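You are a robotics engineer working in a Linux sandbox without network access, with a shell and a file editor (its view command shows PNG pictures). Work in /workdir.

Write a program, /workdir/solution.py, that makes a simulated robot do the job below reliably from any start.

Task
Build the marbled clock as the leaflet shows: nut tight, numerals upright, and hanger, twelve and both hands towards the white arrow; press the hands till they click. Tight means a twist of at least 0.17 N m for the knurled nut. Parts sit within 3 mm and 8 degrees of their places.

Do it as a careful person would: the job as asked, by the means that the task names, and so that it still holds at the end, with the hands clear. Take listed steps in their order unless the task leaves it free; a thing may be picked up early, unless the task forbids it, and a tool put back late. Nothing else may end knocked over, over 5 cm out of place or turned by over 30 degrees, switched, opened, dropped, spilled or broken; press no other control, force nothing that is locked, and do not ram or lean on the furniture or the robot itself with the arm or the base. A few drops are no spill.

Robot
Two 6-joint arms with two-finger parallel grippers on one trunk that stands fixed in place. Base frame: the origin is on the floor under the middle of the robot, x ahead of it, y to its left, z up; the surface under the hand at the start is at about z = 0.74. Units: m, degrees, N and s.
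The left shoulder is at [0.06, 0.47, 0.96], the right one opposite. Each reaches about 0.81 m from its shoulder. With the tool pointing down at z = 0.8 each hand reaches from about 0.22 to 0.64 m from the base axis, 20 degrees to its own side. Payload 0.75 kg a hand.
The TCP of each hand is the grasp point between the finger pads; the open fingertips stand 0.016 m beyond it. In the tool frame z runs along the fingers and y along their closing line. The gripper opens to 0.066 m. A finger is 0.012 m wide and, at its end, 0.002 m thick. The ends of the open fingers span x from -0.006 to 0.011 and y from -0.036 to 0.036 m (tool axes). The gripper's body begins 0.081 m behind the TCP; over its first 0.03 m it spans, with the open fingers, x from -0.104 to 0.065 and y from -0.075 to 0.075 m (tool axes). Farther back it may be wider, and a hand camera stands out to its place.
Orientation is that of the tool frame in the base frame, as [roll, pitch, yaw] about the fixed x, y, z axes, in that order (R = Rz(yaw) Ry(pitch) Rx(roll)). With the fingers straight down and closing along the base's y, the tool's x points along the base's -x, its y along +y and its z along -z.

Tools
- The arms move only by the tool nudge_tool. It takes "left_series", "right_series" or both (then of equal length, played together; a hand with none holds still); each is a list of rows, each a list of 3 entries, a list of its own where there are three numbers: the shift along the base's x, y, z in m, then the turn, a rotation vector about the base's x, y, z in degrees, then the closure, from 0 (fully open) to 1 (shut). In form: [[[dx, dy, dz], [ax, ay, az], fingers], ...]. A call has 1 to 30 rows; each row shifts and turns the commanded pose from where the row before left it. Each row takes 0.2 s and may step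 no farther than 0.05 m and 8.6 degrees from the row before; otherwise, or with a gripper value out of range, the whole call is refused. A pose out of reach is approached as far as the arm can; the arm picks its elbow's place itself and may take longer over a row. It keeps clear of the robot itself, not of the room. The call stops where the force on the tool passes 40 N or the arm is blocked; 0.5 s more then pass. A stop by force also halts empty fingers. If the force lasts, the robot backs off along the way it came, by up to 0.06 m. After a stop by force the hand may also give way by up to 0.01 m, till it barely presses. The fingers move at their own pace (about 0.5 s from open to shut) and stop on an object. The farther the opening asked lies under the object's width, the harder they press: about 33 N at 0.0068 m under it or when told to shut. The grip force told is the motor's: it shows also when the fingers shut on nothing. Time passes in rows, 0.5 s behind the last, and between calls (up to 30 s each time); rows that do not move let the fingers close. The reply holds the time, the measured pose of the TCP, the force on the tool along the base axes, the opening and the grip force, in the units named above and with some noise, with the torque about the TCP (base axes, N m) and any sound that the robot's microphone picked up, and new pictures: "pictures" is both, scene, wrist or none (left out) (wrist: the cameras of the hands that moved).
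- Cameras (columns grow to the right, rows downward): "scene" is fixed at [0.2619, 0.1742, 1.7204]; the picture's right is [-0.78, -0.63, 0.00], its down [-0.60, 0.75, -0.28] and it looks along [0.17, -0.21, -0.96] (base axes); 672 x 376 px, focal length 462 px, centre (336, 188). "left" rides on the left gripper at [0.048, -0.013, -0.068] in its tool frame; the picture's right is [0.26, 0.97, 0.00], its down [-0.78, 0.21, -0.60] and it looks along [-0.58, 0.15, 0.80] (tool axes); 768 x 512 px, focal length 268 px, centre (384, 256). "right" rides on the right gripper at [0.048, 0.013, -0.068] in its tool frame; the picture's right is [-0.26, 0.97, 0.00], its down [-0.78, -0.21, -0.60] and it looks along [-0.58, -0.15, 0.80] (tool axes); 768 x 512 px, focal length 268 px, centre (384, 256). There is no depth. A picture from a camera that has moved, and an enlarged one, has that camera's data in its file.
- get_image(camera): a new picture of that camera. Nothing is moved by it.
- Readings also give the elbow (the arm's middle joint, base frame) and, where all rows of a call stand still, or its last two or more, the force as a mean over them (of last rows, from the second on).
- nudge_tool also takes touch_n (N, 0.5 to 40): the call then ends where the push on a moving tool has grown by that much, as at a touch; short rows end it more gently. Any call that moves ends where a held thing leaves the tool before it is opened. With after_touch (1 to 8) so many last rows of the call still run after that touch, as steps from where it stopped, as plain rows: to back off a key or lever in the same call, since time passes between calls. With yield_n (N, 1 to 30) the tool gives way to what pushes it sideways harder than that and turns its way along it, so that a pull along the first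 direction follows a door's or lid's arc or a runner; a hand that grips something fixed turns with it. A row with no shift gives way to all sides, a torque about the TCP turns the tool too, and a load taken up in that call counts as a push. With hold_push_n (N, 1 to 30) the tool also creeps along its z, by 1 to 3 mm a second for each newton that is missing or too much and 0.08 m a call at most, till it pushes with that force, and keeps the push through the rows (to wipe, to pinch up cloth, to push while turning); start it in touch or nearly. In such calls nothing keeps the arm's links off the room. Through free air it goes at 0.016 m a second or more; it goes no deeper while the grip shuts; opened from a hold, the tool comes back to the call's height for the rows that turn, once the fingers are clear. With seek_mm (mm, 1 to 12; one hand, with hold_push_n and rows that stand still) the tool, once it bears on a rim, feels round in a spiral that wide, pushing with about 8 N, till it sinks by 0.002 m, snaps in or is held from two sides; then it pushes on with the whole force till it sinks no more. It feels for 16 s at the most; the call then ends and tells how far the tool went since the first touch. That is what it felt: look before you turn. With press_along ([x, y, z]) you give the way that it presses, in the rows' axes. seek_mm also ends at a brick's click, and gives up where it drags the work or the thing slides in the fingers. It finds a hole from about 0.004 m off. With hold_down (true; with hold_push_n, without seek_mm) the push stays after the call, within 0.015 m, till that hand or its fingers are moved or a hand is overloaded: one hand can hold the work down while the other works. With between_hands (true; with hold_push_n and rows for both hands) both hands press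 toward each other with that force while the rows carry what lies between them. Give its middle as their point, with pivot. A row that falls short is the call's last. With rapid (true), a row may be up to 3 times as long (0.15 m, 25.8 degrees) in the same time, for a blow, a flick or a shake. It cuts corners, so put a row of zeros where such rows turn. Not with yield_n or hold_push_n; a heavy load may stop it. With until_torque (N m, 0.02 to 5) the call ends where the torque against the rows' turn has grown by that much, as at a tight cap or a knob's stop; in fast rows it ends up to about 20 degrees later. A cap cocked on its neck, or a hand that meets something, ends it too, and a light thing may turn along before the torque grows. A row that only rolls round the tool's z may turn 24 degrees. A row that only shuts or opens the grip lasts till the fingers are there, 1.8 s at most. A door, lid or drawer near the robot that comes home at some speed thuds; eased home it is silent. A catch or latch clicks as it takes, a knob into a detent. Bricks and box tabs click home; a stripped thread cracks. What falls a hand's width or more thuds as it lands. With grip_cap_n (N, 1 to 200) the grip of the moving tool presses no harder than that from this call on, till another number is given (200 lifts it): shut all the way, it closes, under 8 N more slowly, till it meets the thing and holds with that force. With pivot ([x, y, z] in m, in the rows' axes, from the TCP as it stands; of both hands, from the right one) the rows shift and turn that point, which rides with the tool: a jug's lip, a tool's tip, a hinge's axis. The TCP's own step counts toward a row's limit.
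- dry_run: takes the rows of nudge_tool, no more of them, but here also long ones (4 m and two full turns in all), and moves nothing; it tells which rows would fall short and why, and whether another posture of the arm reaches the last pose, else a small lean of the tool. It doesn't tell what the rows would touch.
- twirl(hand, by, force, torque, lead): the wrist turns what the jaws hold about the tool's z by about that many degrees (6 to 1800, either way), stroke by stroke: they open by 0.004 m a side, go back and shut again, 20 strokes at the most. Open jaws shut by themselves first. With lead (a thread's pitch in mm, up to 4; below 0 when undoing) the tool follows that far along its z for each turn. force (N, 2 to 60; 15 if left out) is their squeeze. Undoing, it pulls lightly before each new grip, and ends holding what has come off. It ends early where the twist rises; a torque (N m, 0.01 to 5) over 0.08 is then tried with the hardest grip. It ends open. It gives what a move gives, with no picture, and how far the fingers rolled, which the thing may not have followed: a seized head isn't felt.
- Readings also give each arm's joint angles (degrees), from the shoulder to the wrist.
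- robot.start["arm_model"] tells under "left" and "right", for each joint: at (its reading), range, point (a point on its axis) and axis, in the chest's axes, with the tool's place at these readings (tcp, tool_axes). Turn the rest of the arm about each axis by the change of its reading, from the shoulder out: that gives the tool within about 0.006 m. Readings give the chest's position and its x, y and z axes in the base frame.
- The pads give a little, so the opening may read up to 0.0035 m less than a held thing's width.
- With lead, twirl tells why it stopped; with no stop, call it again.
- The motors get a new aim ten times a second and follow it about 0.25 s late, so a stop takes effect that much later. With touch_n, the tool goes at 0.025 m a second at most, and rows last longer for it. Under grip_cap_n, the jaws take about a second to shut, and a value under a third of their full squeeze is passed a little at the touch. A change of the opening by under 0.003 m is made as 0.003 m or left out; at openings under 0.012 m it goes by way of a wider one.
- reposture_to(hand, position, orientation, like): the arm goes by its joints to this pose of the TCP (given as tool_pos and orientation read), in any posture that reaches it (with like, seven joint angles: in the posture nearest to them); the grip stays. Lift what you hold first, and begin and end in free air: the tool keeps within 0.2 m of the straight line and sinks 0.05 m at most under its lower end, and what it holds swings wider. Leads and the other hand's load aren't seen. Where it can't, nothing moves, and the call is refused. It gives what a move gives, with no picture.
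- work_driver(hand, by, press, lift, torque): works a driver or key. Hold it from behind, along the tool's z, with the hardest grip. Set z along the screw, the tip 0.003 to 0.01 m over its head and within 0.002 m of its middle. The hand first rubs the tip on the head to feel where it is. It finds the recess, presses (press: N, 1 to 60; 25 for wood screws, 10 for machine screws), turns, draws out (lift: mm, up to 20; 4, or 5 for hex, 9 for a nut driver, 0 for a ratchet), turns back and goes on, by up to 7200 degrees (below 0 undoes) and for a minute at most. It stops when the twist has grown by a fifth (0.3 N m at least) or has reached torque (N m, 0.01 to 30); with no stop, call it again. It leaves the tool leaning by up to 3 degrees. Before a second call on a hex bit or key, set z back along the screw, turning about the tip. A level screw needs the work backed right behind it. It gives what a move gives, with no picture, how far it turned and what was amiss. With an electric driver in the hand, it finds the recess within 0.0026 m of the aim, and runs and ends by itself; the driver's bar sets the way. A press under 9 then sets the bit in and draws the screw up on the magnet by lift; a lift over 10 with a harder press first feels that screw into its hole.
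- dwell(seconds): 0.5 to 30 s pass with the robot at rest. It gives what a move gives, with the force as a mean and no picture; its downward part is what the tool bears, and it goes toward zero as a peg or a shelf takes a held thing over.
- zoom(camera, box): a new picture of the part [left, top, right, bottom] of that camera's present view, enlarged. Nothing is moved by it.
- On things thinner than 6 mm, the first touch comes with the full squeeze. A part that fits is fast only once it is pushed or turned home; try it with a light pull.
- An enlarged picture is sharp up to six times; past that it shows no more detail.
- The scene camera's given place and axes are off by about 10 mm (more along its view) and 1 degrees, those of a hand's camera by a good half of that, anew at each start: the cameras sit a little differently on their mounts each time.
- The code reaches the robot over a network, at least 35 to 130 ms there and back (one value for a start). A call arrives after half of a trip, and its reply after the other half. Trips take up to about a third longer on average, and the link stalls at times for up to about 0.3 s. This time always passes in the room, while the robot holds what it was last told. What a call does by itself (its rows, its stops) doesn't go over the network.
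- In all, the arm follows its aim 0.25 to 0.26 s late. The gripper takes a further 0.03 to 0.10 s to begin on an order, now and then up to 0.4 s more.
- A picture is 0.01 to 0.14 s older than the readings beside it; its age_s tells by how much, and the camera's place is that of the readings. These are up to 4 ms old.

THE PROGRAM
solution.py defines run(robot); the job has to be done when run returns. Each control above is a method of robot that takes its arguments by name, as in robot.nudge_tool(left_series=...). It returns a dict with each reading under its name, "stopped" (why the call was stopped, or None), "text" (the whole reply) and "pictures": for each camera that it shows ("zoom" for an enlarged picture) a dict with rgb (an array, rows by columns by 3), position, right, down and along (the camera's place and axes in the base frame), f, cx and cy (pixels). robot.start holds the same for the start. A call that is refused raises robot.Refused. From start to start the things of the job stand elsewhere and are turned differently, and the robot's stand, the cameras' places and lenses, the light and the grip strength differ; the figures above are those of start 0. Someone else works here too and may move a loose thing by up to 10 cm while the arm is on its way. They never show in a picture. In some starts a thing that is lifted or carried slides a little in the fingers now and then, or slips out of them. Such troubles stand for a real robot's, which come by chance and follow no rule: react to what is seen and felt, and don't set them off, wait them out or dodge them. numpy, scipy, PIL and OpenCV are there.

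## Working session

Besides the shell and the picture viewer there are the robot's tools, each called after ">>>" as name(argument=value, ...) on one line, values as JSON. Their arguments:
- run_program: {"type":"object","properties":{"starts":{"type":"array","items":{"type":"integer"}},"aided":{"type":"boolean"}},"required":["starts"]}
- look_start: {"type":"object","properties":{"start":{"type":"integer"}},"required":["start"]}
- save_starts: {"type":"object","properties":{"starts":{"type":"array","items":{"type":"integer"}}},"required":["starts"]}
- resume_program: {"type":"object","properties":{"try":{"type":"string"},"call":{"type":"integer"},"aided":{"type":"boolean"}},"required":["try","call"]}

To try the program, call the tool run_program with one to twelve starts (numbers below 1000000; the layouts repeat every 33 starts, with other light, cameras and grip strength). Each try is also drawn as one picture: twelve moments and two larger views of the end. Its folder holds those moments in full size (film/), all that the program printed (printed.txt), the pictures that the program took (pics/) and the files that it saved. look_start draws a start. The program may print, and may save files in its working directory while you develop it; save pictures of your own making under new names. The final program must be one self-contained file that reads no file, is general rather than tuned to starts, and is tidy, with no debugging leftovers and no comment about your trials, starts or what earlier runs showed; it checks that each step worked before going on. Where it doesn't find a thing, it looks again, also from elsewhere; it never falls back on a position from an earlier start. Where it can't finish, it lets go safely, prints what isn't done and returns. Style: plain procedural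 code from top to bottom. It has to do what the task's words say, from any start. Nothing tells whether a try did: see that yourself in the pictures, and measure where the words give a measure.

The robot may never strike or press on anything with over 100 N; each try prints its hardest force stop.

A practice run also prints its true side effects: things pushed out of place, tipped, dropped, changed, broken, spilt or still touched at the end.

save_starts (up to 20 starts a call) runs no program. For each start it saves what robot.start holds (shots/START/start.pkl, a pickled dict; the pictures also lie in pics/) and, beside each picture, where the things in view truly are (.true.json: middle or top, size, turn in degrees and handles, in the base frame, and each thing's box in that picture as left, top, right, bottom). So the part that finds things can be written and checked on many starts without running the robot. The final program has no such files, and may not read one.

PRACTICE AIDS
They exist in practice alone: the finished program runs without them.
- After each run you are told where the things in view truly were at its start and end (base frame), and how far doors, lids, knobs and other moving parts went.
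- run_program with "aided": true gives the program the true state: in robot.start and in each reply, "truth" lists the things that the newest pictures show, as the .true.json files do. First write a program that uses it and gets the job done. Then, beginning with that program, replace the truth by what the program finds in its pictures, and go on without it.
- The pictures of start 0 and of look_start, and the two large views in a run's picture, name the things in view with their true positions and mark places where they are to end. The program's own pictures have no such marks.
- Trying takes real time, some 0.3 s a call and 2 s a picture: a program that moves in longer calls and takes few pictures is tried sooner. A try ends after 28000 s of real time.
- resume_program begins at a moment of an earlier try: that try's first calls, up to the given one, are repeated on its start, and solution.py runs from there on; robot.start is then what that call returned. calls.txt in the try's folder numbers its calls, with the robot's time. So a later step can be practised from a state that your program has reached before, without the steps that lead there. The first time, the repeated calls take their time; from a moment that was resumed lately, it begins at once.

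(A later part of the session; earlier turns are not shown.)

View /workdir/pics/a.png

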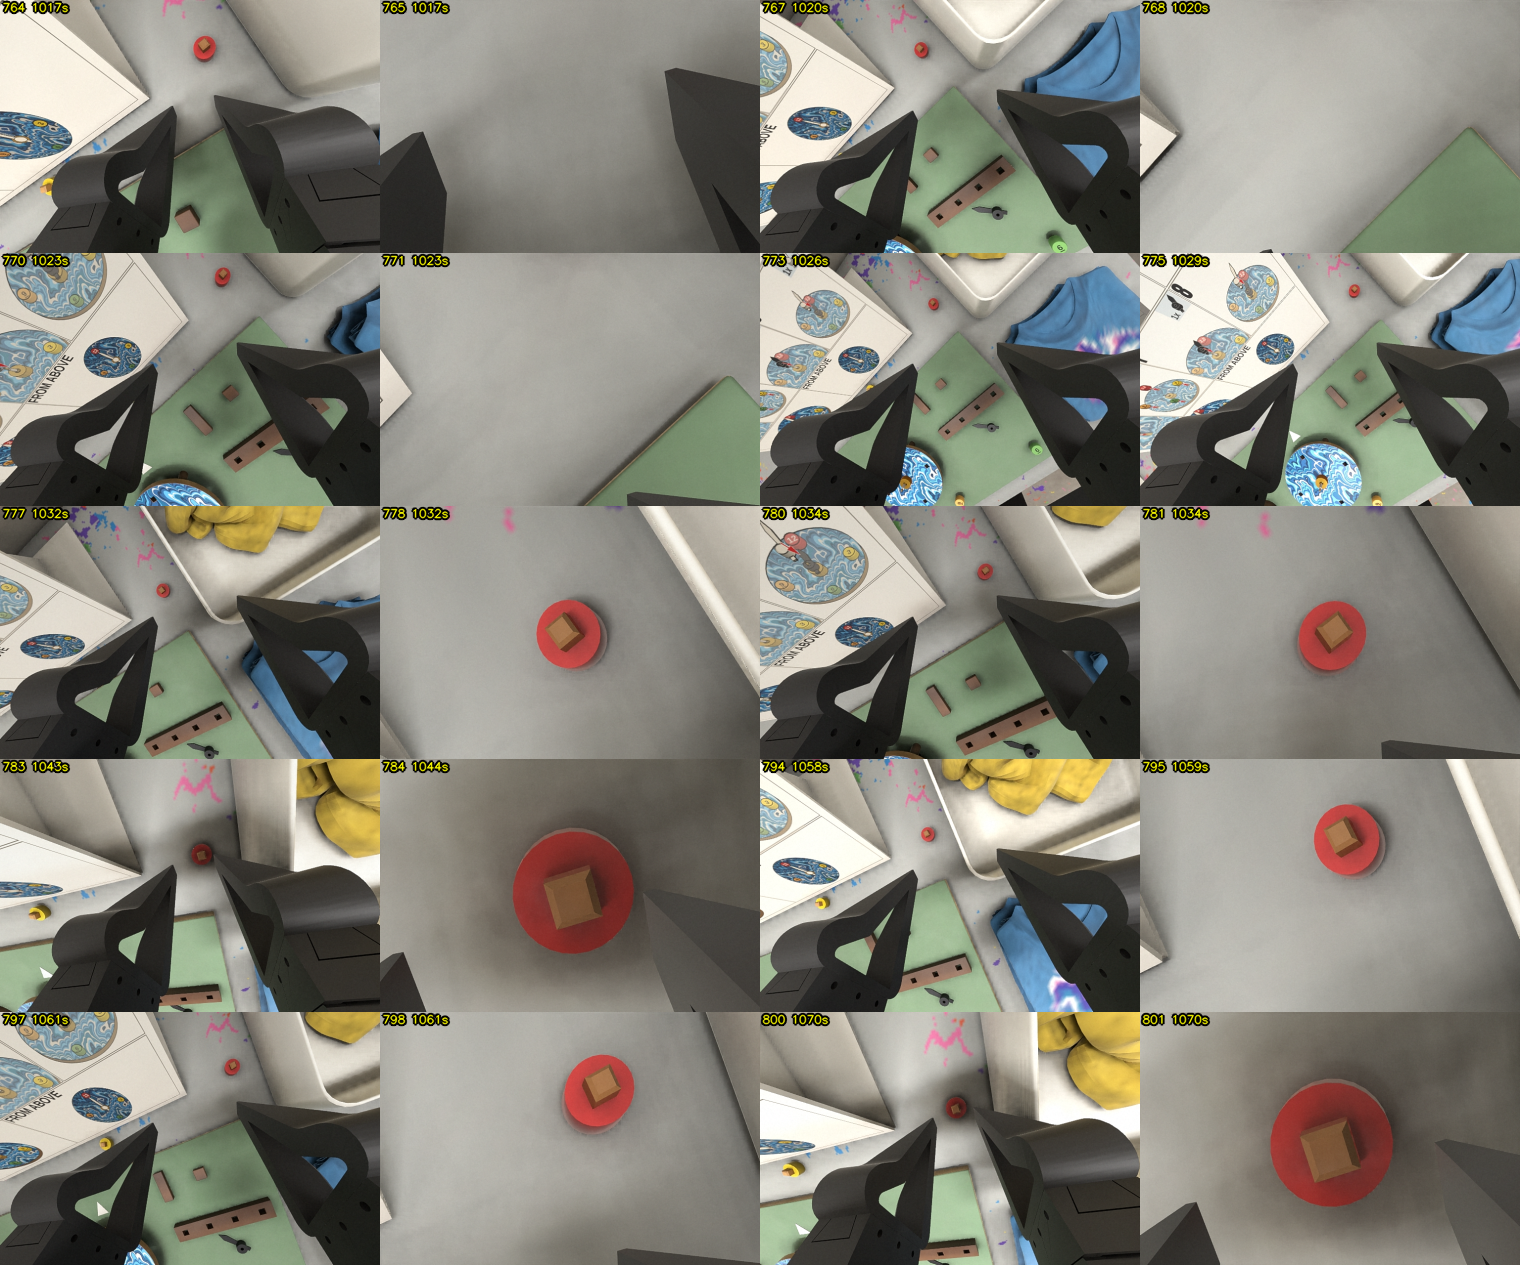

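```bash
cd /workdir && cat build.sh exp/common.py src/dev_hooks.py dev/lib.py dev/brief.py; ls exp; ./dev.sh; md5sum solution.py
```

```text
#!/bin/bash
# usage: build.sh [experiment.py]   -> solution.py (development build)
cd /workdir
cat src/p[0-9]*.py src/dev_hooks.py $1 > solution.py
python3 -c "import ast;ast.parse(open('/workdir/solution.py').read())"


NAMES = {'hanger': 'clock hanger', 'washer': 'rubber washer', 'face': 'marbled clock face', 'nut': 'knurled nut', 'hour': 'hour hand', 'minute': 'minute hand',
         'twelve': 'numeral twelve peg', 'three': 'numeral three peg', 'six': 'numeral six peg', 'nine': 'numeral nine peg', 'movement': 'clock movement'}
BACK = {'hanger': 14, 'hour': 12, 'minute': 21}


def start_number():
    import os
    return int(os.getcwd().split('start')[-1].split('_')[0])


def truth(name):
    """reference point (hole/hub, mid height), yaw, tilt in the board frame"""
    ns = {}
    exec(open('/workdir/dev/layouts.py').read(), ns)
    c = ns['layout'](start_number())[1]
    t = DEV['truth'][NAMES[name]]
    yaw = wrap(t['yaw'] + 90)
    p = np.array(t['centre']) * 1000 - [*c, 0] - BACK.get(name, 0) * turn(2, yaw)[:3, 0]
    return p, yaw, t['tilt']


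def centre(name):
    ns = {}
    exec(open('/workdir/dev/layouts.py').read(), ns)
    return np.array(DEV['truth'][NAMES[name]]['centre']) * 1000 - [*ns['layout'](start_number())[1], 0]




def get_ready(name):
    while True:
        if name not in WORLD:
            find([name])
        hand, G, true, S, onward = plan(name, False, 0.3)
        if pick(hand, name, G):
            break
    measure_held(hand)
    seat, direct = best_target(hand, name, places(name))
    entry = ENTRY[name]
    ahead = (seat @ inverse(ARM[hand]['grip']))[:2, 0]
    carry(hand, shift(*ahead * -27 * (name in PEGS), entry + 10) @ seat)
    view = look(hand)
    offset = follow_face(view) if STATE['face_on'] else 0.0
    measure_held(hand)
    seat, cost = best_target(hand, name, places(name), abs(places(name) - seat)[:, :3, :3].max((1, 2)) * 10)
    return hand, raised(seat, offset), entry


def done_step(name, ok):
    note('STEP', name, ok, *[(n, *truth(n)) for n in ('movement', 'hanger', 'face', name) if NAMES.get(n) in DEV['truth']])
    if ok:
        checkpoint(name)


# ---- development hooks (not in the final program)
np.set_printoptions(precision=2, suppress=True, linewidth=200)
DEV = {'n': 0, 'trace': [], 'tag': '', 'truth': {}, 'calls': 0}


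def note(*a):
    with open('notes.txt', 'a') as f:
        print('%6.1f' % STATE.get('time', 0), *[round(float(x), 2) if isinstance(x, (float, np.floating)) else x for x in a], file=f)


def trace(kind, hand, reply, *more):
    arm = ARM[hand]
    DEV['trace'].append((kind, hand, reply['time'], arm['q'].copy(), arm['command'].copy(), arm['slack'].copy(), arm['force'], reply.get(hand + '_torque'), arm['opening'], more))
    extra = [l for l in reply['text'].split('\n') if not l.startswith(('time', 'left', 'right', 'chest', 'stops so far'))]
    if reply['stopped'] or extra:
        note('REPLY', hand, reply['stopped'], extra)


def snapshot():
    return {'STATE': {k: v for k, v in STATE.items() if k != 'robot'}, 'ARM': ARM, 'WORLD': WORLD, 'truth': DEV['truth']}


def keep(view, reply):
    DEV['n'] += 1
    view['n'], view['tag'] = DEV['n'], DEV['tag']
    for t in reply.get('truth') or []:
        DEV['truth'][t['name']] = t
    ok, jpg = cv2.imencode('.png', view['rgb'][..., ::-1].astype(np.uint8))
    d = {k: v for k, v in view.items() if k not in ('rgb', 'hidden')}
    pickle.dump({'view': d, 'png': jpg, **snapshot()}, open('v%03d.pkl' % DEV['n'], 'wb'))
    note('pic', DEV['n'], view['hand'], DEV['tag'])


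def finish():
    pickle.dump({'trace': DEV['trace'], **snapshot()}, open('end.pkl', 'wb'))


class Counted:
    def __init__(self, robot):
        self.robot, self.start, self.Refused = robot, robot.start, robot.Refused

    def __getattr__(self, name):
        def call(**k):
            DEV['calls'] += 1
            return getattr(self.robot, name)(**k)
        return call


def checkpoint(name):
    pickle.dump({'calls': DEV['calls'], 'n': DEV['n'], **snapshot()}, open('cp_%s.pkl' % name, 'wb'))
    note('CHECKPOINT', name, 'call', DEV['calls'])


def restore(robot, path):
    d = pickle.load(open(path, 'rb'))
    STATE.update(d['STATE'], robot=Counted(robot)); ARM.update(d['ARM']); WORLD.update(d['WORLD'])
    DEV.update(calls=d['calls'], truth=d['truth'])


def watch(phase):
    hand = [h for h in SIDE if not ARM[h]['parked']][0]
    reply = STATE['robot'].get_image(camera=hand)
    t = {t['name']: t for t in reply.get('truth') or []}
    DEV.setdefault('watched', []).append((phase, DEV.get('variant', 0), STATE['time'], t, tool(hand), ARM[hand]['opening']))
    pickle.dump(DEV['watched'], open('watched.pkl', 'wb'))
import glob, os, sys, json
exec(''.join(open(f).read() for f in sorted(glob.glob('/workdir/src/p[0-9]*.py'))+['/workdir/src/dev_hooks.py']))
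VERB=[False]
def note(*a):
    if VERB[0]: print(*[round(float(x), 2) if isinstance(x, (float, np.floating)) else x for x in a])
def load(f,state=True):
    d=pickle.load(open(f,'rb'))
    if state:
        STATE.update(leaflet=(shift(185,0,TABLE),330),random=np.random.default_rng(0));STATE.update(d['STATE']);ARM.update(d['ARM']);WORLD.clear();WORLD.update(d['WORLD']);DEV['truth']=d['truth']
    if 'view' not in d: return d
    v=d['view'];v['rgb']=cv2.imdecode(d['png'],1)[...,::-1].astype(np.float32);v['hidden']=np.zeros(v['rgb'].shape[:2],np.uint8)
    if v['hand']!='scene': hide_fingers(v,v['hand'])
    v['truth']=d['truth'];v.setdefault('held',None);return v
def save(f,im): cv2.imwrite('/workdir/pics/'+f,np.clip(im,0,255).astype(np.uint8)[...,::-1])
def tile(ims,nc,sc=1):
    h=max(i.shape[0] for i in ims);w=max(i.shape[1] for i in ims)
    W=np.zeros((h*((len(ims)+nc-1)//nc),w*nc,3),np.float32)
    for k,i in enumerate(ims): W[k//nc*h:k//nc*h+i.shape[0],k%nc*w:k%nc*w+i.shape[1]]=i if i.ndim==3 else i[...,None]
    return W if sc==1 else cv2.resize(W,None,fx=sc,fy=sc,interpolation=cv2.INTER_AREA if sc<1 else cv2.INTER_CUBIC)
def dots(im,uv,col=(255,0,255),r=1.0,k=1):
    for u,v in np.reshape(uv,(-1,2)):
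        if abs(u)<3000 and abs(v)<3000: cv2.circle(im,(int(((u+.5)*k-.5)*16),int(((v+.5)*k-.5)*16)),int(r*16),col,-1,cv2.LINE_AA,4)
    return im
def label(im,t,col=(255,255,0)):
    im=np.ascontiguousarray(np.clip(im,0,255).astype(np.uint8));cv2.putText(im,str(t),(3,14),0,0.45,(0,0,0),3,cv2.LINE_AA);cv2.putText(im,str(t),(3,14),0,0.45,col,1,cv2.LINE_AA);return im
def flat(view,T,x0,x1,y0,y1,k=8,grid=5):
    """resample the plane z=0 of frame T; x to the right, y up"""
    xs=x0+(np.arange((x1-x0)*k)+.5)/k;ys=y1-(np.arange((y1-y0)*k)+.5)/k
    X=np.stack(np.broadcast_arrays(xs[None,:],ys[:,None],0.),-1)
    im=np.ascontiguousarray(np.clip(sample(view['rgb'],project(view,apply(T,X))),0,255).astype(np.uint8))
    if grid:
        o=im.copy()
        for x in range(int(np.ceil(x0/grid))*grid,x1,grid):
            cv2.line(o,(int((x-x0)*k),0),(int((x-x0)*k),9999),(0,255,255),1)
            if x%(2*grid)==0: cv2.putText(im,str(x),(int((x-x0)*k)+1,10),0,.35,(255,255,0),1);cv2.putText(o,str(x),(int((x-x0)*k)+1,10),0,.35,(255,255,0),1)
        for y in range(int(np.ceil(y0/grid))*grid,y1,grid):
            cv2.line(o,(0,int((y1-y)*k)),(9999,int((y1-y)*k)),(0,255,255),1)
            if y%(2*grid)==0: cv2.putText(im,str(y),(0,int((y1-y)*k)-1),0,.35,(255,255,0),1);cv2.putText(o,str(y),(0,int((y1-y)*k)-1),0,.35,(255,255,0),1)
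        im=cv2.addWeighted(im,.65,o,.35,0)
    return im

def draw(view,name,T,size=200,mm=None,mask=None):
    """crop about a part with its model's edges"""
    k=pixels_per_mm(view,T[:3,3]);mm=mm or (70 if PARTS[name]['kind'] in('plate','pointer') else 42)
    c=project(view,apply(T,np.vstack(PARTS[name]['bodies']).max(0)/2+np.vstack(PARTS[name]['bodies']).min(0)/2));z=size/(mm*k)
    M=np.array([[z,0,size/2-z*c[0]],[0,z,size/2-z*c[1]]])
    src=view['rgb'] if mask is None else view['rgb']*(.4+.6*mask[...,None])
    im=np.ascontiguousarray(cv2.warpAffine(blur(src,max(.01,.4/z)),M,(size,size)).astype(np.uint8))
    cam=inverse(T)@view['camera'];P=np.vstack([outline(view,PARTS[name]['bodies'],cam,1.5*k)[0],face_rims(name,cam[:3,3])[::2,:3]])
    dots(im,project(view,P,cam)*z+M[:,2],(255,0,255),.7)
    dots(im,project(view,np.array([[6,0,PARTS[name]['half']]]),cam)*z+M[:,2],(0,0,255),2)
    return im
import glob,re,sys
for d in sorted(glob.glob('/workdir/runs/%s_*'%sys.argv[1]),key=lambda d:int(d.split('start')[1])):
    out=[];yaw='';n=0
    for l in open(d+'/notes.txt'):
        w=l.split()
        if len(w)<2: continue
        if w[1]=='picked': out.append('P' + ('!' if float(w[w.index('opening')+1])<4.5 else ''))
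        if w[1]=='drag': out.append('D')
        if w[1]=='reseat': out.append('R')
        if w[1]=='HEARD': out.append('*' if w[-1]=='True' else '*z')
        if w[1]=='again' and float(w[-1])+0.5*float(w[-2])<=0.6: out.append('?')
        if w[1]=='REPLY' and 'left the tool' in l: out.append('^')
        elif w[1]=='REPLY' and 'None' not in l[:30]: out.append('#')
        elif w[1]=='REPLY' and 'thud' in l: out.append('T')
        if w[1]=='pic' and w[-1].startswith('over_'): out.append('o')
        if w[1]=='lower':
            if out[-1].isdigit(): out[-1]=str(max(int(out[-1]),int(w[2])))
            else: out.append(w[2])
        if w[1]=='STEP':
            out.append(':'+w[2][:3]+(' ' if w[3]=='True' else 'FAIL '))
            y=re.findall(r"\('(hanger|face)', array\([^)]*\), ([-\d.]+)", l.replace('np.float64(',''))
            yaw='/'.join('%d'%float(v) for n,v in y[:2])
    print(d.split('start')[1], ''.join(out), yaw)
common.py
common_old.py
e1.py
e10.py
e11.py
e12.py
e13.py
e14.py
e15.py
e16.py
e17.py
e18.py
e19.py
e2.py
e20.py
e3.py
e4.py
e5.py
e6.py
e7.py
e8.py
e9.py
edge.py
full.py
odd.py
under.py
0d9e21fdf07ae97824971f36e7568d92  solution.py
```

```bash
cd /workdir && cat src/p2_move.py
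```

```text
# ---------------------------------------------------------------- moving

SAG = np.array([0.0, -1.1, -0.4, 0.0, -0.3, 0.0])
TRAVEL_HEIGHT = 842.0


def slack_at(q):
    """A joint stays put until its command has moved so far, either way; the shoulder's load adds to that."""
    return np.array([0.22, 0.47 + 0.0062 * max(q[1], 10), 0.35, 0.07, 0.1, 0.18])


def within_slack(lead, q):
    return np.clip(lead, -slack_at(q), slack_at(q))


def listen(reply):
    """Notes a click of the part that is being handled."""
    if re.search('heard:.*(snap|click)', reply['text']):
        STATE['clicked'].add(STATE['handling'])
        note('HEARD', STATE['handling'], reply['text'][-200:].split('\n')[-1], 'left_tool_pos' in reply or 'right_tool_pos' in reply)  #DEV


def read(reply):
    """Takes the readings of both arms from a reply."""
    listen(reply)
    for hand, arm in ARM.items():
        if hand + '_tool_pos' not in reply:
            continue
        rotation = Rotation.from_euler('xyz', reply[hand + '_orientation'], degrees=True).as_matrix()
        arm['read'] = frame(rotation, np.array(reply[hand + '_tool_pos']) * 1000)
        arm['q'], arm['link'] = backward(hand, arm['read']), None
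        arm['opening'] = reply[hand + '_opening'] * 1000
        arm['force'] = np.array(reply[hand + '_wrist_force'])  #DEV
    STATE['time'] = reply['time']  #DEV
    return reply


def rows_to(hand, goal):
    """The rows of nudge_tool that lead the joints' command to a goal; what rounding leaves over is carried on."""
    arm = ARM[hand]
    for count in itertools.count(1):
        poses = [forward(hand, q) for q in np.linspace(arm['command'], goal, count + 1)]
        if all(norm(step[:3]) < 45 and norm(step[3:]) < 8.3
               for step in (untwist(inverse(A) @ B) for A, B in zip(poses, poses[1:]))):
            break
    rows = []
    for T in poses[1:]:
        step = np.round(T[:3, 3] - arm['sent'][:3, 3], 1)
        rotation = np.round(untwist(T @ inverse(arm['sent']))[3:], 2)
        arm['sent'] = frame(twist(np.r_[0, 0, 0, rotation])[:3, :3] @ arm['sent'][:3, :3], arm['sent'][:3, 3] + step)
        rows.append([list(step / 1000), list(rotation), float(1 - arm['asked'] / WIDEST)])
    arm['slack'] = within_slack(arm['slack'] + goal - arm['command'], goal)
    arm['command'] = goal
    return rows


def assume_command(hand, command, in_step):
    arm = ARM[hand]
    arm['command'], arm['sent'], arm['in_step'] = command, forward(hand, command), in_step


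def send(hand, commands, free=True, **options):
    """Leads the joints' command through a list of values. A free move ends with nothing in the tool's way."""
    arm = ARM[hand]
    rows = [row for goal in commands for row in rows_to(hand, np.clip(goal, JOINT_LOW, JOINT_HIGH))]
    for first in range(0, len(rows), 30):
        reply = read(STATE['robot'].nudge_tool(**{hand + '_series': rows[first:first + 30]}, **options))
        trace('send', hand, reply, len(rows), options)  #DEV
        if reply['stopped']:
            assume_command(hand, arm['q'] + arm['lag'] + arm['slack'], False)
            return reply
    behind = arm['command'] - arm['slack'] - arm['q'] - arm['lag']
    if free and abs(behind).max() < 3:
        arm['lag'] += 0.7 * behind
    elif free:
        note('BEHIND', hand, behind, arm['q'])  #DEV
        arm['in_step'] = False
    return reply


def commands_along(hand, path):
    """The commands that make the joints follow a path, with their slack taken up ahead of each move."""
    arm = ARM[hand]
    slack, last, commands = arm['slack'], arm['command'] - arm['lag'] - arm['slack'], []
    for q in path:
        step = q - last
        moving = abs(step) > 0.02
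        slack = np.where(moving, np.sign(step) * slack_at(q), slack)
        last = np.where(moving, q, last)
        commands.append(last + arm['lag'] + slack)
    return commands


def line(hand, A, B, step):
    """The joint angles along the straight line from tool pose A to B, without A itself."""
    a, b = fingertips(A), fingertips(B)
    rotation = untwist(inverse(A) @ B)[3:]
    count = int(max(1, np.ceil(norm(b - a) / step), np.ceil(norm(rotation) / min(step, 8))))
    path = []
    for t in np.arange(1, count + 1) / count:
        R = (A @ twist(np.r_[0, 0, 0, rotation * t]))[:3, :3]
        path.append(joints_for(hand, frame(R, a + (b - a) * t - R @ TIP)))
    return path


def aim(hand):
    """The pose that the tool would have if nothing were in its way."""
    arm = ARM[hand]
    return tool_at(hand, arm['command'] - arm['lag'] - arm['slack'])


def glide(hand, T, step=8.0, free=True, **options):
    """Moves straight to T by so many mm a row."""
    return send(hand, commands_along(hand, line(hand, aim(hand), T, step)), free, **options)


def set_posture(hand, q):
    """Goes to the joint angles q in free air and makes the command known again."""
    arm = ARM[hand]
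    T = forward(hand, q + SAG)
    orientation = Rotation.from_matrix(T[:3, :3]).as_euler('xyz', degrees=True)
    try:
        read(STATE['robot'].reposture_to(hand=hand, position=list(T[:3, 3] / 1000), orientation=list(orientation),
                                         like=list(np.insert(q + SAG, 2, 0))))
    except STATE['robot'].Refused:
        note('REFUSED', hand, q)  #DEV
        return
    assume_command(hand, q + SAG, True)
    arm['lag'] = SAG.copy()
    arm['slack'] = within_slack(q - arm['q'], q)


def at_height(T, height):
    return raised(T, max(0.0, height - fingertips(T)[2]))


def off_leaflet(T):
    """The tool's pose drawn back as far as the gripper needs to pass the leaflet."""
    foot, half = STATE['leaflet']
    x, y, z = apply(inverse(foot) @ T, GRIPPER).T
    return shift(-((x + 12 - LEAFLET_LEAN * z) * (abs(y) < half + 20) * (z < 280)).max(initial=0), 0, 0) @ T


def travel(hand, T, height=TRAVEL_HEIGHT):
    """Goes up, over everything on the table and straight down to T."""
    arm = ARM[hand]
    here = aim(hand)
    if norm(untwist(inverse(here) @ T)[3:]) < 12 and norm((fingertips(here) - fingertips(T))[:2]) < 10:
        return glide(hand, T, 15)
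    over_here, over_there = at_height(here, height), at_height(T, height)
    path = line(hand, here, over_here, 20)
    if not arm['in_step']:
        send(hand, commands_along(hand, path))
        set_posture(hand, path[-1])
        path = path[-1:]
    start, goal = path[-1], joints_for(hand, over_there)
    path.append(start)
    count = int(np.ceil(abs((goal - start) / [4, 4, 5, 8, 8, 8]).max())) + 1
    for q in np.linspace(start, goal, count + 1)[1:]:
        between = tool_at(hand, q)
        clear = off_leaflet(at_height(between, height - 1))
        path.append(q if np.allclose(clear, between) else joints_for(hand, clear))
    if fingertips(T)[2] < height:
        path += [goal] + line(hand, over_there, T, 12)
    else:
        path[-1] = goal
    return send(hand, commands_along(hand, path))


def set_opening(hand, opening, free=True, **options):
    """Opens or shuts the fingers where the tool stands."""
    ARM[hand]['asked'] = opening
    return send(hand, [ARM[hand]['command']], free, **options)


def miss(hand, T, q=None):
    """How far the held part, or else the fingertips, are from where they would be with the tool at T."""
    arm = ARM[hand]
    point = arm['grip'][:3, 3] if arm['holds'] else TIP
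    return apply(T, point) - apply(tool_at(hand, arm['q'] if q is None else q), point)


def wrist_bend(hand, way):
    """How the wrist's first two joints must bend to take the held part, or the fingertips, so far sideways."""
    q, T = ARM[hand]['q'], tool(hand)
    levers = np.array([-miss(hand, T, q + 0.1 * e)[:2] for e in np.eye(6)[3:5]]) / 0.1
    return np.r_[0, 0, 0, np.linalg.solve(levers @ levers.T + 0.05 * np.eye(2), levers @ way[:2]), 0]


def trim(hand, T, tolerance):
    """Takes out what the tool misses T by sideways, by bending the wrist, which has the least slack."""
    arm = ARM[hand]
    for _ in range(4):
        if norm(miss(hand, T)[:2]) > tolerance:
            q = arm['command'] - arm['lag'] - arm['slack'] + wrist_bend(hand, miss(hand, T))
            send(hand, commands_along(hand, [q]))


def park(hand):
    """Swings an arm out to its own side, high over the table."""
    arm = ARM[hand]
    if arm['parked']:
        return
    q = np.array([-5.0, -9.0, 108.0, 0.0, 75.0, np.clip(arm['q'][5], -150, 150)])
    travel(hand, tool_at(hand, q), max(TRAVEL_HEIGHT + 40, min(fingertips(tool(hand))[2], 950)))
    arm['parked'] = True


def use(hand):
    """Clears the table for one arm."""
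    park(OTHER[hand])
    ARM[hand]['parked'] = False


STIFFNESS = np.array([43, 265, 227, 10.4, 37, 10.4])   # of the joints, in N m a radian


def yield_for(hand, point, force):
    """How far the joints' command must lead them for a point of the tool to push with a force."""
    q = ARM[hand]['q']
    here = apply(tool_at(hand, q), point)
    levers = np.array([apply(tool_at(hand, q + 0.1 * e), point) - here for e in np.eye(6)]) / np.radians(0.1) / 1000
    return np.degrees(levers @ force / STIFFNESS)
```

>>> run_program(starts=[3032,3029,3039,3065], aided=true)

```text
start 3032: the program ran to its end; ended at 1453 s after 1044 calls; force stops 0; side effects: none; picture: runs/061_start3032/film.png
truly, at the start (base frame, m): clock hanger middle [0.505, -0.135, 0.761], turned -90.0 degrees; rubber washer middle [0.505, -0.2, 0.761], turned 90.0 degrees; marbled clock face middle [0.4, 0.205, 0.786], turned -65.0 degrees; numeral twelve peg middle [0.592, -0.266, 0.748], turned -176.0 degrees; numeral three peg middle [0.609, -0.063, 0.748], turned -111.0 degrees; numeral six peg middle [0.365, -0.062, 0.76], turned 175.0 degrees; numeral nine peg middle [0.448, -0.067, 0.76], turned -27.0 degrees; knurled nut middle [0.315, -0.078, 0.756], turned -135.0 degrees; hour hand middle [0.374, -0.207, 0.756], turned -44.0 degrees; minute hand middle [0.455, 0.093, 0.757], turned 7.0 degrees; clock movement middle [0.4, 0.0, 0.78], turned -90.0 degrees; green lesson board middle [0.4, 0.0, 0.761], turned -90.0 degrees; thick pin middle [0.365, 0.386, 0.774], turned 90.0 degrees; thick pin middle [0.324, 0.386, 0.774], turned 90.0 degrees; thin pin middle [0.286, 0.385, 0.774], turned 90.0 degrees; thin pin middle [0.366, 0.425, 0.774], turned 90.0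 degrees
truly, at the end (base frame, m): marbled clock face middle [0.401, 0.001, 0.778], turned -91.0 degrees; numeral twelve peg middle [0.463, 0.0, 0.783], turned -91.0 degrees; numeral three peg middle [0.4, -0.061, 0.783], turned -91.0 degrees; numeral six peg middle [0.339, 0.001, 0.783], turned -92.0 degrees; numeral nine peg middle [0.401, 0.062, 0.783], turned -91.0 degrees; knurled nut middle [0.4, 0.0, 0.786], turned 22.0 degrees; hour hand middle [0.412, 0.0, 0.797], turned -90.0 degrees; minute hand middle [0.421, 0.0, 0.808], turned -91.0 degrees; thin pin middle [0.405, 0.426, 0.774], turned 90.0 degrees; thin pin middle [0.366, 0.425, 0.774], turned 90.0 degrees; folded paint shirt middle [0.38, -0.435, 0.771], turned -89.0 degrees; thick pin middle [0.365, 0.386, 0.774], turned 90.0 degrees; guide peg middle [0.324, 0.425, 0.765], turned 90.0 degrees; thick pin middle [0.285, 0.424, 0.774], turned 90.0 degrees; thick pin middle [0.324, 0.386, 0.774], turned 90.0 degrees; thin pin middle [0.286, 0.385, 0.774], turned 90.0 degrees
The clock is built.

start 3029: the program ran to its end; ended at 1410 s after 1020 calls; force stops 0; side effects: none; picture: runs/061_start3029/film.png
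truly, at the start (base frame, m): clock hanger middle [0.505, -0.035, 0.761], turned -90.0 degrees; rubber washer middle [0.505, -0.1, 0.761], turned 90.0 degrees; marbled clock face middle [0.4, 0.305, 0.786], turned -65.0 degrees; numeral twelve peg middle [0.368, -0.063, 0.76], turned 56.0 degrees; numeral three peg middle [0.32, -0.039, 0.76], turned -61.0 degrees; numeral six peg middle [0.481, 0.008, 0.76], turned -134.0 degrees; numeral nine peg middle [0.594, -0.053, 0.748], turned 41.0 degrees; knurled nut middle [0.356, -0.119, 0.756], turned 78.0 degrees; hour hand middle [0.307, 0.156, 0.756], turned 49.0 degrees; minute hand middle [0.276, 0.26, 0.757], turned -26.0 degrees; clock movement middle [0.4, 0.1, 0.78], turned -90.0 degrees; green lesson board middle [0.4, 0.1, 0.761], turned -90.0 degrees; thick pin middle [0.365, 0.486, 0.774], turned 90.0 degrees; thick pin middle [0.324, 0.486, 0.774], turned 90.0 degrees; thin pin middle [0.286, 0.485, 0.774], turned 90.0 degrees; thin pin middle [0.405, 0.526, 0.774], turned 90.0 degrees
truly, at the end (base frame, m): marbled clock face middle [0.4, 0.1, 0.778], turned -90.0 degrees; numeral twelve peg middle [0.461, 0.1, 0.783], turned -90.0 degrees; numeral three peg middle [0.4, 0.039, 0.783], turned -90.0 degrees; numeral six peg middle [0.338, 0.1, 0.783], turned -91.0 degrees; numeral nine peg middle [0.4, 0.162, 0.783], turned -91.0 degrees; knurled nut middle [0.4, 0.1, 0.786], turned 112.0 degrees; hour hand middle [0.412, 0.1, 0.797], turned -90.0 degrees; minute hand middle [0.421, 0.1, 0.808], turned -91.0 degrees; thin pin middle [0.405, 0.526, 0.774], turned 90.0 degrees; thick pin middle [0.365, 0.486, 0.774], turned 90.0 degrees; thick pin middle [0.324, 0.486, 0.774], turned 90.0 degrees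; thin pin middle [0.286, 0.485, 0.774], turned 90.0 degrees; pin block middle [0.345, 0.505, 0.753], turned -90.0 degrees; clamp knob middle [0.485, 0.505, 0.749], turned 90.0 degrees; folded paint shirt middle [0.38, -0.335, 0.771], turned -89.0 degrees; folded paint shirt middle [0.39, -0.33, 0.75], turned -91.0 degrees
A part has slipped from the fingers: hanger
The clock is built.

start 3039: the program ran to its end; ended at 1427 s after 1062 calls; force stops 0; side effects: none; picture: runs/061_start3039/film.png
truly, at the start (base frame, m): clock hanger middle [0.555, -0.085, 0.761], turned -90.0 degrees; rubber washer middle [0.555, -0.15, 0.761], turned 90.0 degrees; marbled clock face middle [0.45, 0.255, 0.786], turned -65.0 degrees; numeral twelve peg middle [0.563, 0.052, 0.76], turned 19.0 degrees; numeral three peg middle [0.564, 0.126, 0.76], turned 31.0 degrees; numeral six peg middle [0.594, -0.026, 0.76], turned -48.0 degrees; numeral nine peg middle [0.502, -0.158, 0.76], turned 88.0 degrees; knurled nut middle [0.363, 0.023, 0.756], turned 11.0 degrees; hour hand middle [0.305, -0.003, 0.756], turned 176.0 degrees; minute hand middle [0.308, 0.08, 0.757], turned -129.0 degrees; clock movement middle [0.45, 0.05, 0.78], turned -90.0 degrees; green lesson board middle [0.45, 0.05, 0.761], turned -90.0 degrees; thin pin middle [0.336, 0.435, 0.774], turned 90.0 degrees; thick pin middle [0.374, 0.435, 0.774], turned 90.0 degrees; thick pin middle [0.415, 0.436, 0.774], turned 90.0 degrees; thin pin middle [0.416, 0.475, 0.774], turned 90.0 degrees
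truly, at the end (base frame, m): marbled clock face middle [0.451, 0.049, 0.778], turned -90.0 degrees; numeral twelve peg middle [0.512, 0.049, 0.783], turned -90.0 degrees; numeral three peg middle [0.45, -0.012, 0.783], turned -90.0 degrees; numeral six peg middle [0.389, 0.05, 0.783], turned -90.0 degrees; numeral nine peg middle [0.451, 0.112, 0.783], turned -90.0 degrees; knurled nut middle [0.451, 0.049, 0.786], turned 9.0 degrees; hour hand middle [0.463, 0.049, 0.797], turned -90.0 degrees; minute hand middle [0.472, 0.049, 0.808], turned -90.0 degrees; thin pin middle [0.416, 0.475, 0.774], turned 90.0 degrees; thin pin middle [0.455, 0.476, 0.774], turned 90.0 degrees; thick pin middle [0.335, 0.474, 0.774], turned 90.0 degrees; thin pin middle [0.336, 0.435, 0.774], turned 90.0 degrees; thick pin middle [0.374, 0.435, 0.774], turned 90.0 degrees; thick pin middle [0.415, 0.436, 0.774], turned 90.0 degrees; pin block middle [0.395, 0.455, 0.753], turned -90.0 degrees; folded paint shirt middle [0.43, -0.385, 0.771], turned -89.0 degrees
The clock is built.

start 3065: the program ran to its end; ended at 1530 s after 1088 calls; force stops 0; side effects: none; picture: runs/061_start3065/film.png
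truly, at the start (base frame, m): clock hanger middle [0.505, -0.135, 0.761], turned -90.0 degrees; rubber washer middle [0.505, -0.2, 0.761], turned 90.0 degrees; marbled clock face middle [0.4, 0.205, 0.786], turned -65.0 degrees; numeral twelve peg middle [0.592, -0.266, 0.748], turned -176.0 degrees; numeral three peg middle [0.609, -0.063, 0.748], turned -111.0 degrees; numeral six peg middle [0.365, -0.062, 0.76], turned 175.0 degrees; numeral nine peg middle [0.448, -0.067, 0.76], turned -27.0 degrees; knurled nut middle [0.315, -0.078, 0.756], turned -135.0 degrees; hour hand middle [0.374, -0.207, 0.756], turned -44.0 degrees; minute hand middle [0.455, 0.093, 0.757], turned 7.0 degrees; folded paint shirt middle [0.38, -0.435, 0.771], turned -89.0 degrees; clock movement middle [0.4, 0.0, 0.78], turned -90.0 degrees; folded paint shirt middle [0.39, -0.43, 0.75], turned -91.0 degrees; green lesson board middle [0.4, 0.0, 0.761], turned -90.0 degrees; thin pin middle [0.286, 0.385, 0.774], turned 90.0 degrees; thick pin middle [0.324, 0.386, 0.774], turned 90.0 degrees
truly, at the end (base frame, m): marbled clock face middle [0.401, -0.001, 0.778], turned -88.0 degrees; numeral twelve peg middle [0.462, 0.001, 0.783], turned -88.0 degrees; numeral three peg middle [0.403, -0.062, 0.783], turned -88.0 degrees; numeral six peg middle [0.339, -0.002, 0.783], turned -89.0 degrees; numeral nine peg middle [0.399, 0.061, 0.783], turned -88.0 degrees; knurled nut middle [0.4, 0.0, 0.786], turned 172.0 degrees; hour hand middle [0.412, 0.0, 0.797], turned -90.0 degrees; minute hand middle [0.421, 0.0, 0.808], turned -90.0 degrees; thin pin middle [0.405, 0.426, 0.774], turned 90.0 degrees; thin pin middle [0.366, 0.425, 0.774], turned 90.0 degrees; thick pin middle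 [0.365, 0.386, 0.774], turned 90.0 degrees; folded paint shirt middle [0.38, -0.435, 0.771], turned -89.0 degrees; thick pin middle [0.285, 0.424, 0.774], turned 90.0 degrees; thick pin middle [0.324, 0.386, 0.774], turned 90.0 degrees; thin pin middle [0.286, 0.385, 0.774], turned 90.0 degrees; folded paint shirt middle [0.39, -0.43, 0.75], turned -91.0 degrees
The clock is built.
```

```bash
cd /workdir && cat exp/odd.py exp/edge.py exp/full.py; ls runs/061_start3032 | grep -v '^v' ; python3 dev/brief.py 061; sed -n 755,765p runs/060_start3032/calls.txt; cat src/p4_models.py
```

```text
def lies_well(name):
    T = WORLD[name]
    return (slope(T[:3, 2]) < 10 or PARTS[name]['kind'] == 'ring' and slope(T[:3, 2]) > 170) and T[2, 3] > 752 and abs(T[0, 3]) < 150


def build(to_do):
    find(PART_NAMES)
    checkpoint('found')
    for name in PART_NAMES[3:]:
        if name in WORLD and not lies_well(name):
            note('ODD', name, WORLD[name][:3, 3], slope(WORLD[name][:3, 2]))
            ok = bring(name, lies_well, aside=True)
            note('STEP', name, ok)
            print(name, ok)
    to_do.clear()


plain_send = send


def send(hand, commands, free=True, **options):
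    reply = plain_send(hand, commands, free, **options)
    if DEV.get('P') is not None:
        r = STATE['robot'].get_image(camera=hand)
        t = [t for t in r.get('truth') or [] if t['name'] == 'minute hand']
        note('W', apply(inverse(DEV['P']), fingertips(tool(hand))), 'aim', apply(inverse(DEV['P']), fingertips(aim(hand))), 'open', ARM[hand]['opening'], t and (t[0]['centre'], t[0]['yaw'], t[0]['tilt']))
    return reply


plain_approach = approach


def approach(hand, name, G):
    DEV['P'] = P = plain_approach(hand, name, G)
    if P is not None:
        note('P', untwist(P), 'target', apply(inverse(P), fingertips(P @ G)))
    return P


def build(to_do):
    find(('face', 'hanger', 'washer', 'minute'))
    checkpoint('found')
    STATE['handling'] = 'minute'
    hand, G, true, S, onward = plan('minute', False, 0)
    ok = hand is not None and pick(hand, 'minute', G, true)
    DEV['P'] = None
    print('picked', ok, ok and measure_held(hand))
    finish()
    raise SystemExit


def run(robot):
    robot = Counted(robot)
    try:
        wake_up(robot) and calibrate_arm('left') and calibrate_arm('right') and build([])
    except SystemExit:
        pass


def run(robot):
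    steps = list(STEPS)
    if RESUME:
        restore(robot, RESUME)
        steps = steps[[s[0] for s in steps].index(RESUME.split('cp_')[1][:-4]) + 1:] if 'cp_found' not in RESUME else steps
    else:
        wake_up(Counted(robot))
        DEV['tag'] = 'boot'
        for hand in ('left', 'right'):
            note('arm', hand, calibrate_arm(hand))
        note('found', find(PART_NAMES))
        checkpoint('found')
    DEV['watch'] = WATCH
    for name, step in steps:
        ok = step()
        note('STEP', name, ok, *[(n, *truth(n)) for n in ('movement', 'hanger', 'face', name) if NAMES.get(n) in DEV['truth']])
        if not ok:
            print('failed', name)
            break
        checkpoint(name)
        if name == UNTIL:
            break
    for hand in SIDE:
        park(hand)
    finish()
calls.txt
cp_face.pkl
cp_found.pkl
cp_hanger.pkl
cp_hour.pkl
cp_minute.pkl
cp_nine.pkl
cp_nut.pkl
cp_six.pkl
cp_three.pkl
cp_twelve.pkl
cp_washer.pkl
end.pkl
film
film.png
notes.txt
pics
printed.txt
solution.py
3029 PP!Po0:han Po0:was PPo2:fac Po0:nut Po1:twe Po0:thr Po1Po1:six PPPo1Po1:nin Po0*:hou Po1*:min  -1/0
3032 Po3:han Po1:was PPPPo1:fac Po3:nut PPo1:twe PPPo0:thr Po8:six Po0:nin Po2*:hou Po1*:min  2/-1
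3039 Po0:han Po0:was PPo0:fac Po0:nut PPo1:twe Po2:thr Po2:six PPo1:nin Po1*:hou Po1oPo22oPo2*:min  0/0
3065 Po1:han Po0:was PPPPo0:fac Po1:nut PPPo1:twe PPPo1:thr ?PPo1:six Po0:nin Po1*:hou Po1*:min  0/2
755 1002.8 s nudge_tool
756 1003.7 s nudge_tool
757 1004.5 s nudge_tool
758 1005.3 s nudge_tool
759 1006.4 s nudge_tool
760 1007.8 s nudge_tool
761 1008.6 s nudge_tool
762 1010.0 s nudge_tool
763 1017.0 s nudge_tool
764 1017.1 s get_image
765 1017.5 s zoom


# ---------------------------------------------------------------- the parts, and what stands in the way

def prism(corners, low, high):
    """A convex body whose outline is mirrored about its x axis."""
    return np.array([[x, side * y, z] for z in (low, high) for x, y in corners for side in (1, -1)], float)


def drum(radius, low, high, count=48, x=0.0, y=0.0):
    return np.vstack([ring(radius, low, count, x, y), ring(radius, high, count, x, y)])


def part(kind, colour, radius, half, bodies, holes=()):
    """A part's origin is the middle of what the fingers take: so wide in radius and so high in half."""
    core = np.array([14.0 if kind == 'plate' else 0, 0, 0])
    skin = np.vstack([body.mean(0) + (body[::max(1, len(body) // 12)] - body.mean(0)) * share
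                      for body in (bodies[:1] if kind == 'peg' else bodies) for share in (0.4, 0.85)])
    return {'kind': kind, 'colour': colour, 'radius': radius, 'half': half, 'bodies': bodies, 'holes': holes,
            'core': core, 'skin': skin}


def peg(colour):
    head = np.vstack([drum(10.5, -4.5, 3.7), ring(9.7, 4.5, 48)])
    stem = np.vstack([prism([(-4, 4), (4, 4)], -10, -4.5), rectangle(-2.5, 2.5, -2.5, 2.5, -11.5)])
    return part('peg', colour, 10.5, 4.5, [head, stem])


def pointer(colour, half, blade, holes):
    tail = [(-16, 3), (-5, 3)]
    return part('pointer', colour, 8.5, half,
                [drum(8.5, -half, half), prism(tail, -half, 2 - half), prism(blade, -half, 2 - half)], holes)


PARTS = {
    'hanger': part('plate', 'steel', 13, 1, [prism([(-13, 9), (-9, 13), (26, 13), (41, 7)], -1, 1)],
                   [(0, 4.6), (33, 3.2)]),
    'washer': part('ring', 'red', 15, 1.5, [drum(15, -1.5, 1.5)], [(0, 4.3)]),
    'nut': part('ring', 'brass', 12.3, 4.5, [drum(12.5, -4.5, 4.5, 12)], [(0, 4.2)]),
    'twelve': peg('red'), 'three': peg('yellow'), 'six': peg('green'), 'nine': peg('orange'),
    'hour': pointer('black', 4, [(5, 3.5), (28, 5), (40, 0)], [(0, 2.7)]),
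    'minute': pointer('white', 5.5, [(5, 2.45), (40.6, 3.5), (58, 0)], []),
    'face': part('face', 'blue', FACE_RADIUS, 4, [drum(FACE_RADIUS, -FACE_THICKNESS, 0)]),
}
PEGS = {'twelve': 0, 'three': -90, 'six': 180, 'nine': 90}   # the bearings of their sockets

FIXTURES = (
    [rectangle(-160, 160, -300, 300, BOARD), rectangle(-45, 45, -45, 45, 765), rectangle(-28, 28, -28, 28, 769),
     ring(4, 794), ring(2.6, SHAFT_TOP), rectangle(6, 34, -284, -123, 762), ring(37, 782, 24, 0, 205),
     rectangle(85, 125, -142, -128, 760), rectangle(98, 112, -207, -193, 760),
     rectangle(-145, 105, -560, -335, 790), rectangle(138, 450, -600, -338, 826), rectangle(-300, 400, 325, 640, 810)]
    + [ring(8, POST_TOP, 12, x, y) for x in (-46.5, 46.5) for y in (-46.5, 46.5)])
MAP_CORNER = np.array([-450, -650])
LEAFLET_LEAN = 0.36


def bodies_at(name, T):
    return [apply(T, body) for body in PARTS[name]['bodies']]


def height_map(without=()):
    """The height of whatever stands on the table, mm by mm."""
    heights = np.full((1300, 1000), TABLE, np.float32)
    bodies = FIXTURES + [body for name, T in WORLD.items() if name not in without for body in bodies_at(name, T)]
    foot, half = STATE['leaflet']
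    if 'leaflet' not in without:
        bodies += [apply(foot, rectangle(LEAFLET_LEAN * h, 250, -half, half, h + 5)) for h in range(0, 265, 5)]
    for body in sorted(bodies, key=lambda body: body[:, 2].max()):
        paint(heights, body[:, :2] - MAP_CORNER, body[:, 2].max())
    return heights


def widened(heights, radius):
    return cv2.dilate(heights, cv2.getStructuringElement(cv2.MORPH_ELLIPSE, (2 * radius + 1, 2 * radius + 1)))


def height_under(heights, points):
    column, row = np.moveaxis(np.round(points[..., :2] - MAP_CORNER).astype(int), -1, 0)
    return heights[np.clip(row, 0, heights.shape[0] - 1), np.clip(column, 0, heights.shape[1] - 1)]


# ---------------------------------------------------------------- choosing poses of the tool

# Points on the gripper's body: its rail, the block on its back, the camera and the wrist.
GRIPPER = np.array([[x, y, z] for xs, ys, z in (
    ((-28, 4, 36), range(-75, 76, 25), -81), ((-28, 36), (-75, 75), -120), ((-80, -55), (-25, 0, 25), -81),
    ((-104,), (-25, 0, 25), -90), ((-104,), (-25, 25), -125), ((48,), (-22, 22), -62), ((68,), (-22, 22), -75),
    ((-45, 45), (-45, 45), -200)) for x in xs for y in ys], float)


def finger_points(shut, wide):
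    """Points on the fingers' ends all the way between two openings, and on their roots."""
    ends = [[x, side * y, 16 - d] for d in (0, 3, 7, 12, 18, 26) for side in (1, -1)
            for x in np.linspace(-1.5 - 0.344 * d, 8.43 + 0.196 * d, 3)
            for y in (shut / 2 + 1, wide / 2 + 1.59 + 0.449 * d)]
    roots = [(np.minimum(FINGER_ROOT, 42) + [0, wide / 2, 0]) * [1, side, 1] for side in (1, -1)]
    return np.array(ends), np.vstack(roots)


def elbow_bend(hand, q):
    return q[..., 2] + min(0, ARM[hand]['x'][8])


def effort(hand, T):
    """How badly some tool poses suit an arm: stretched it aims poorly; out of its reach this is infinite."""
    q = joints_for(hand, T)
    margin = np.minimum(q - JOINT_LOW, JOINT_HIGH - q)[..., [0, 3, 4, 5]].min(-1)
    elbow = elbow_bend(hand, q)
    corners = apply(forward(hand, q), np.vstack([GRIPPER, TIP]))
    off_stand = np.maximum(corners[..., 0] - 192, corners[..., 2] - 851).min(-1) > 0
    off_shoulder = norm(corners[..., :2] - SHOULDER[hand][:2]).min(-1) > 190
    cost = (np.maximum(70 - elbow, 0) / 22) ** 2 + (np.maximum(14 - margin, 0) / 10) ** 2
    cost += np.maximum(q[..., 1] - 65, 0) ** 2 / 3
    within = (margin > 3) & (elbow > 30) & (q[..., 2] < 150) & (q[..., 1] > -95) & (q[..., 1] < 70)
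    return np.where(within & off_stand & off_shoulder, cost, np.inf)


def viewpoints(point, height, sideways=(0,), hands=tuple(SIDE), heading=None):
    """An arm and its poses, side by side with the fingertips at a height, for looking down at a point."""
    headings, leans = (a.ravel() for a in np.meshgrid(np.arange(0, 360, 10.0), (20, 30, 40, 50)))
    back = (height - 690) * (0.31 + (leans - 30) / 64)
    T = np.array([shift(*point[:2], height) @ turn(2, headings) @ pinch(vector(-back, y, 0), 0, leans)
                  for y in sideways])
    clear = (apply(T, GRIPPER)[..., 2] - height_under(height_map(), apply(T, GRIPPER))).min(-1) > 30
    choices = []
    for hand in hands:
        cost = np.where(clear, effort(hand, T), np.inf).max(0) + ((leans - 30) / 15) ** 2 + 0.7 * ARM[hand]['parked']
        if heading is None:
            cost += abs(joints_for(hand, T[0]) - ARM[hand]['q']).max(-1) / 150
        else:
            cost += abs(wrap(headings - heading)) / 30
        choices.append((cost.min(), hand, T[:, cost.argmin()]))
    cost, hand, poses = min(choices, key=lambda choice: choice[0])
    return hand, list(poses) if np.isfinite(cost) else []


def calibrate_arm(hand):
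    """Finds the camera's seat on the hand, then the arm's errors from a few views of the board."""
    use(hand)
    side = SIDE[hand]

    def visit(x, y, height, heading):
        for T in viewpoints((x, y * side), height, hands=[hand], heading=heading * side)[1]:
            travel(hand, T)

    for place in ((-50, -100, 900, 0), (100, -100, 880, 40), (-60, -230, 880, -40), (100, 60, 880, 0)):
        visit(*place)
        if calibrate_mount(hand):
            break
    fitted = 0
    for place in 2 * ((-20, -60, 990, 0), (0, -80, 980, 45), (0, -40, 900, 90), (30, 0, 860, -20), (0, 0, 960, -30)):
        visit(*place)
        view = snap(hand)
        if calibrate(view):
            fitted += 1
            if fitted == 1:
                balance_colours(view)
        if fitted == 4:
            return True
    return False


def zoom_on(hand, points):
    """An enlarged picture of some points, as the hand's camera sees them now."""
    pixels = project(dict(ARM[hand]['lens'], camera=tool(hand) @ ARM[hand]['mount']), points)
    low, high = pixels.min(0), pixels.max(0)
    k = np.clip(((high - low) / [3, 2]).max() * 1.25 + 6, 43, 255)
    middle = np.clip((low + high) / 2, [1.5 * k, k], [768 - 1.5 * k, 512 - k])
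    return snap(hand, [int(v) for v in np.r_[middle - [1.5 * k, k], middle + [1.5 * k, k]]])
```

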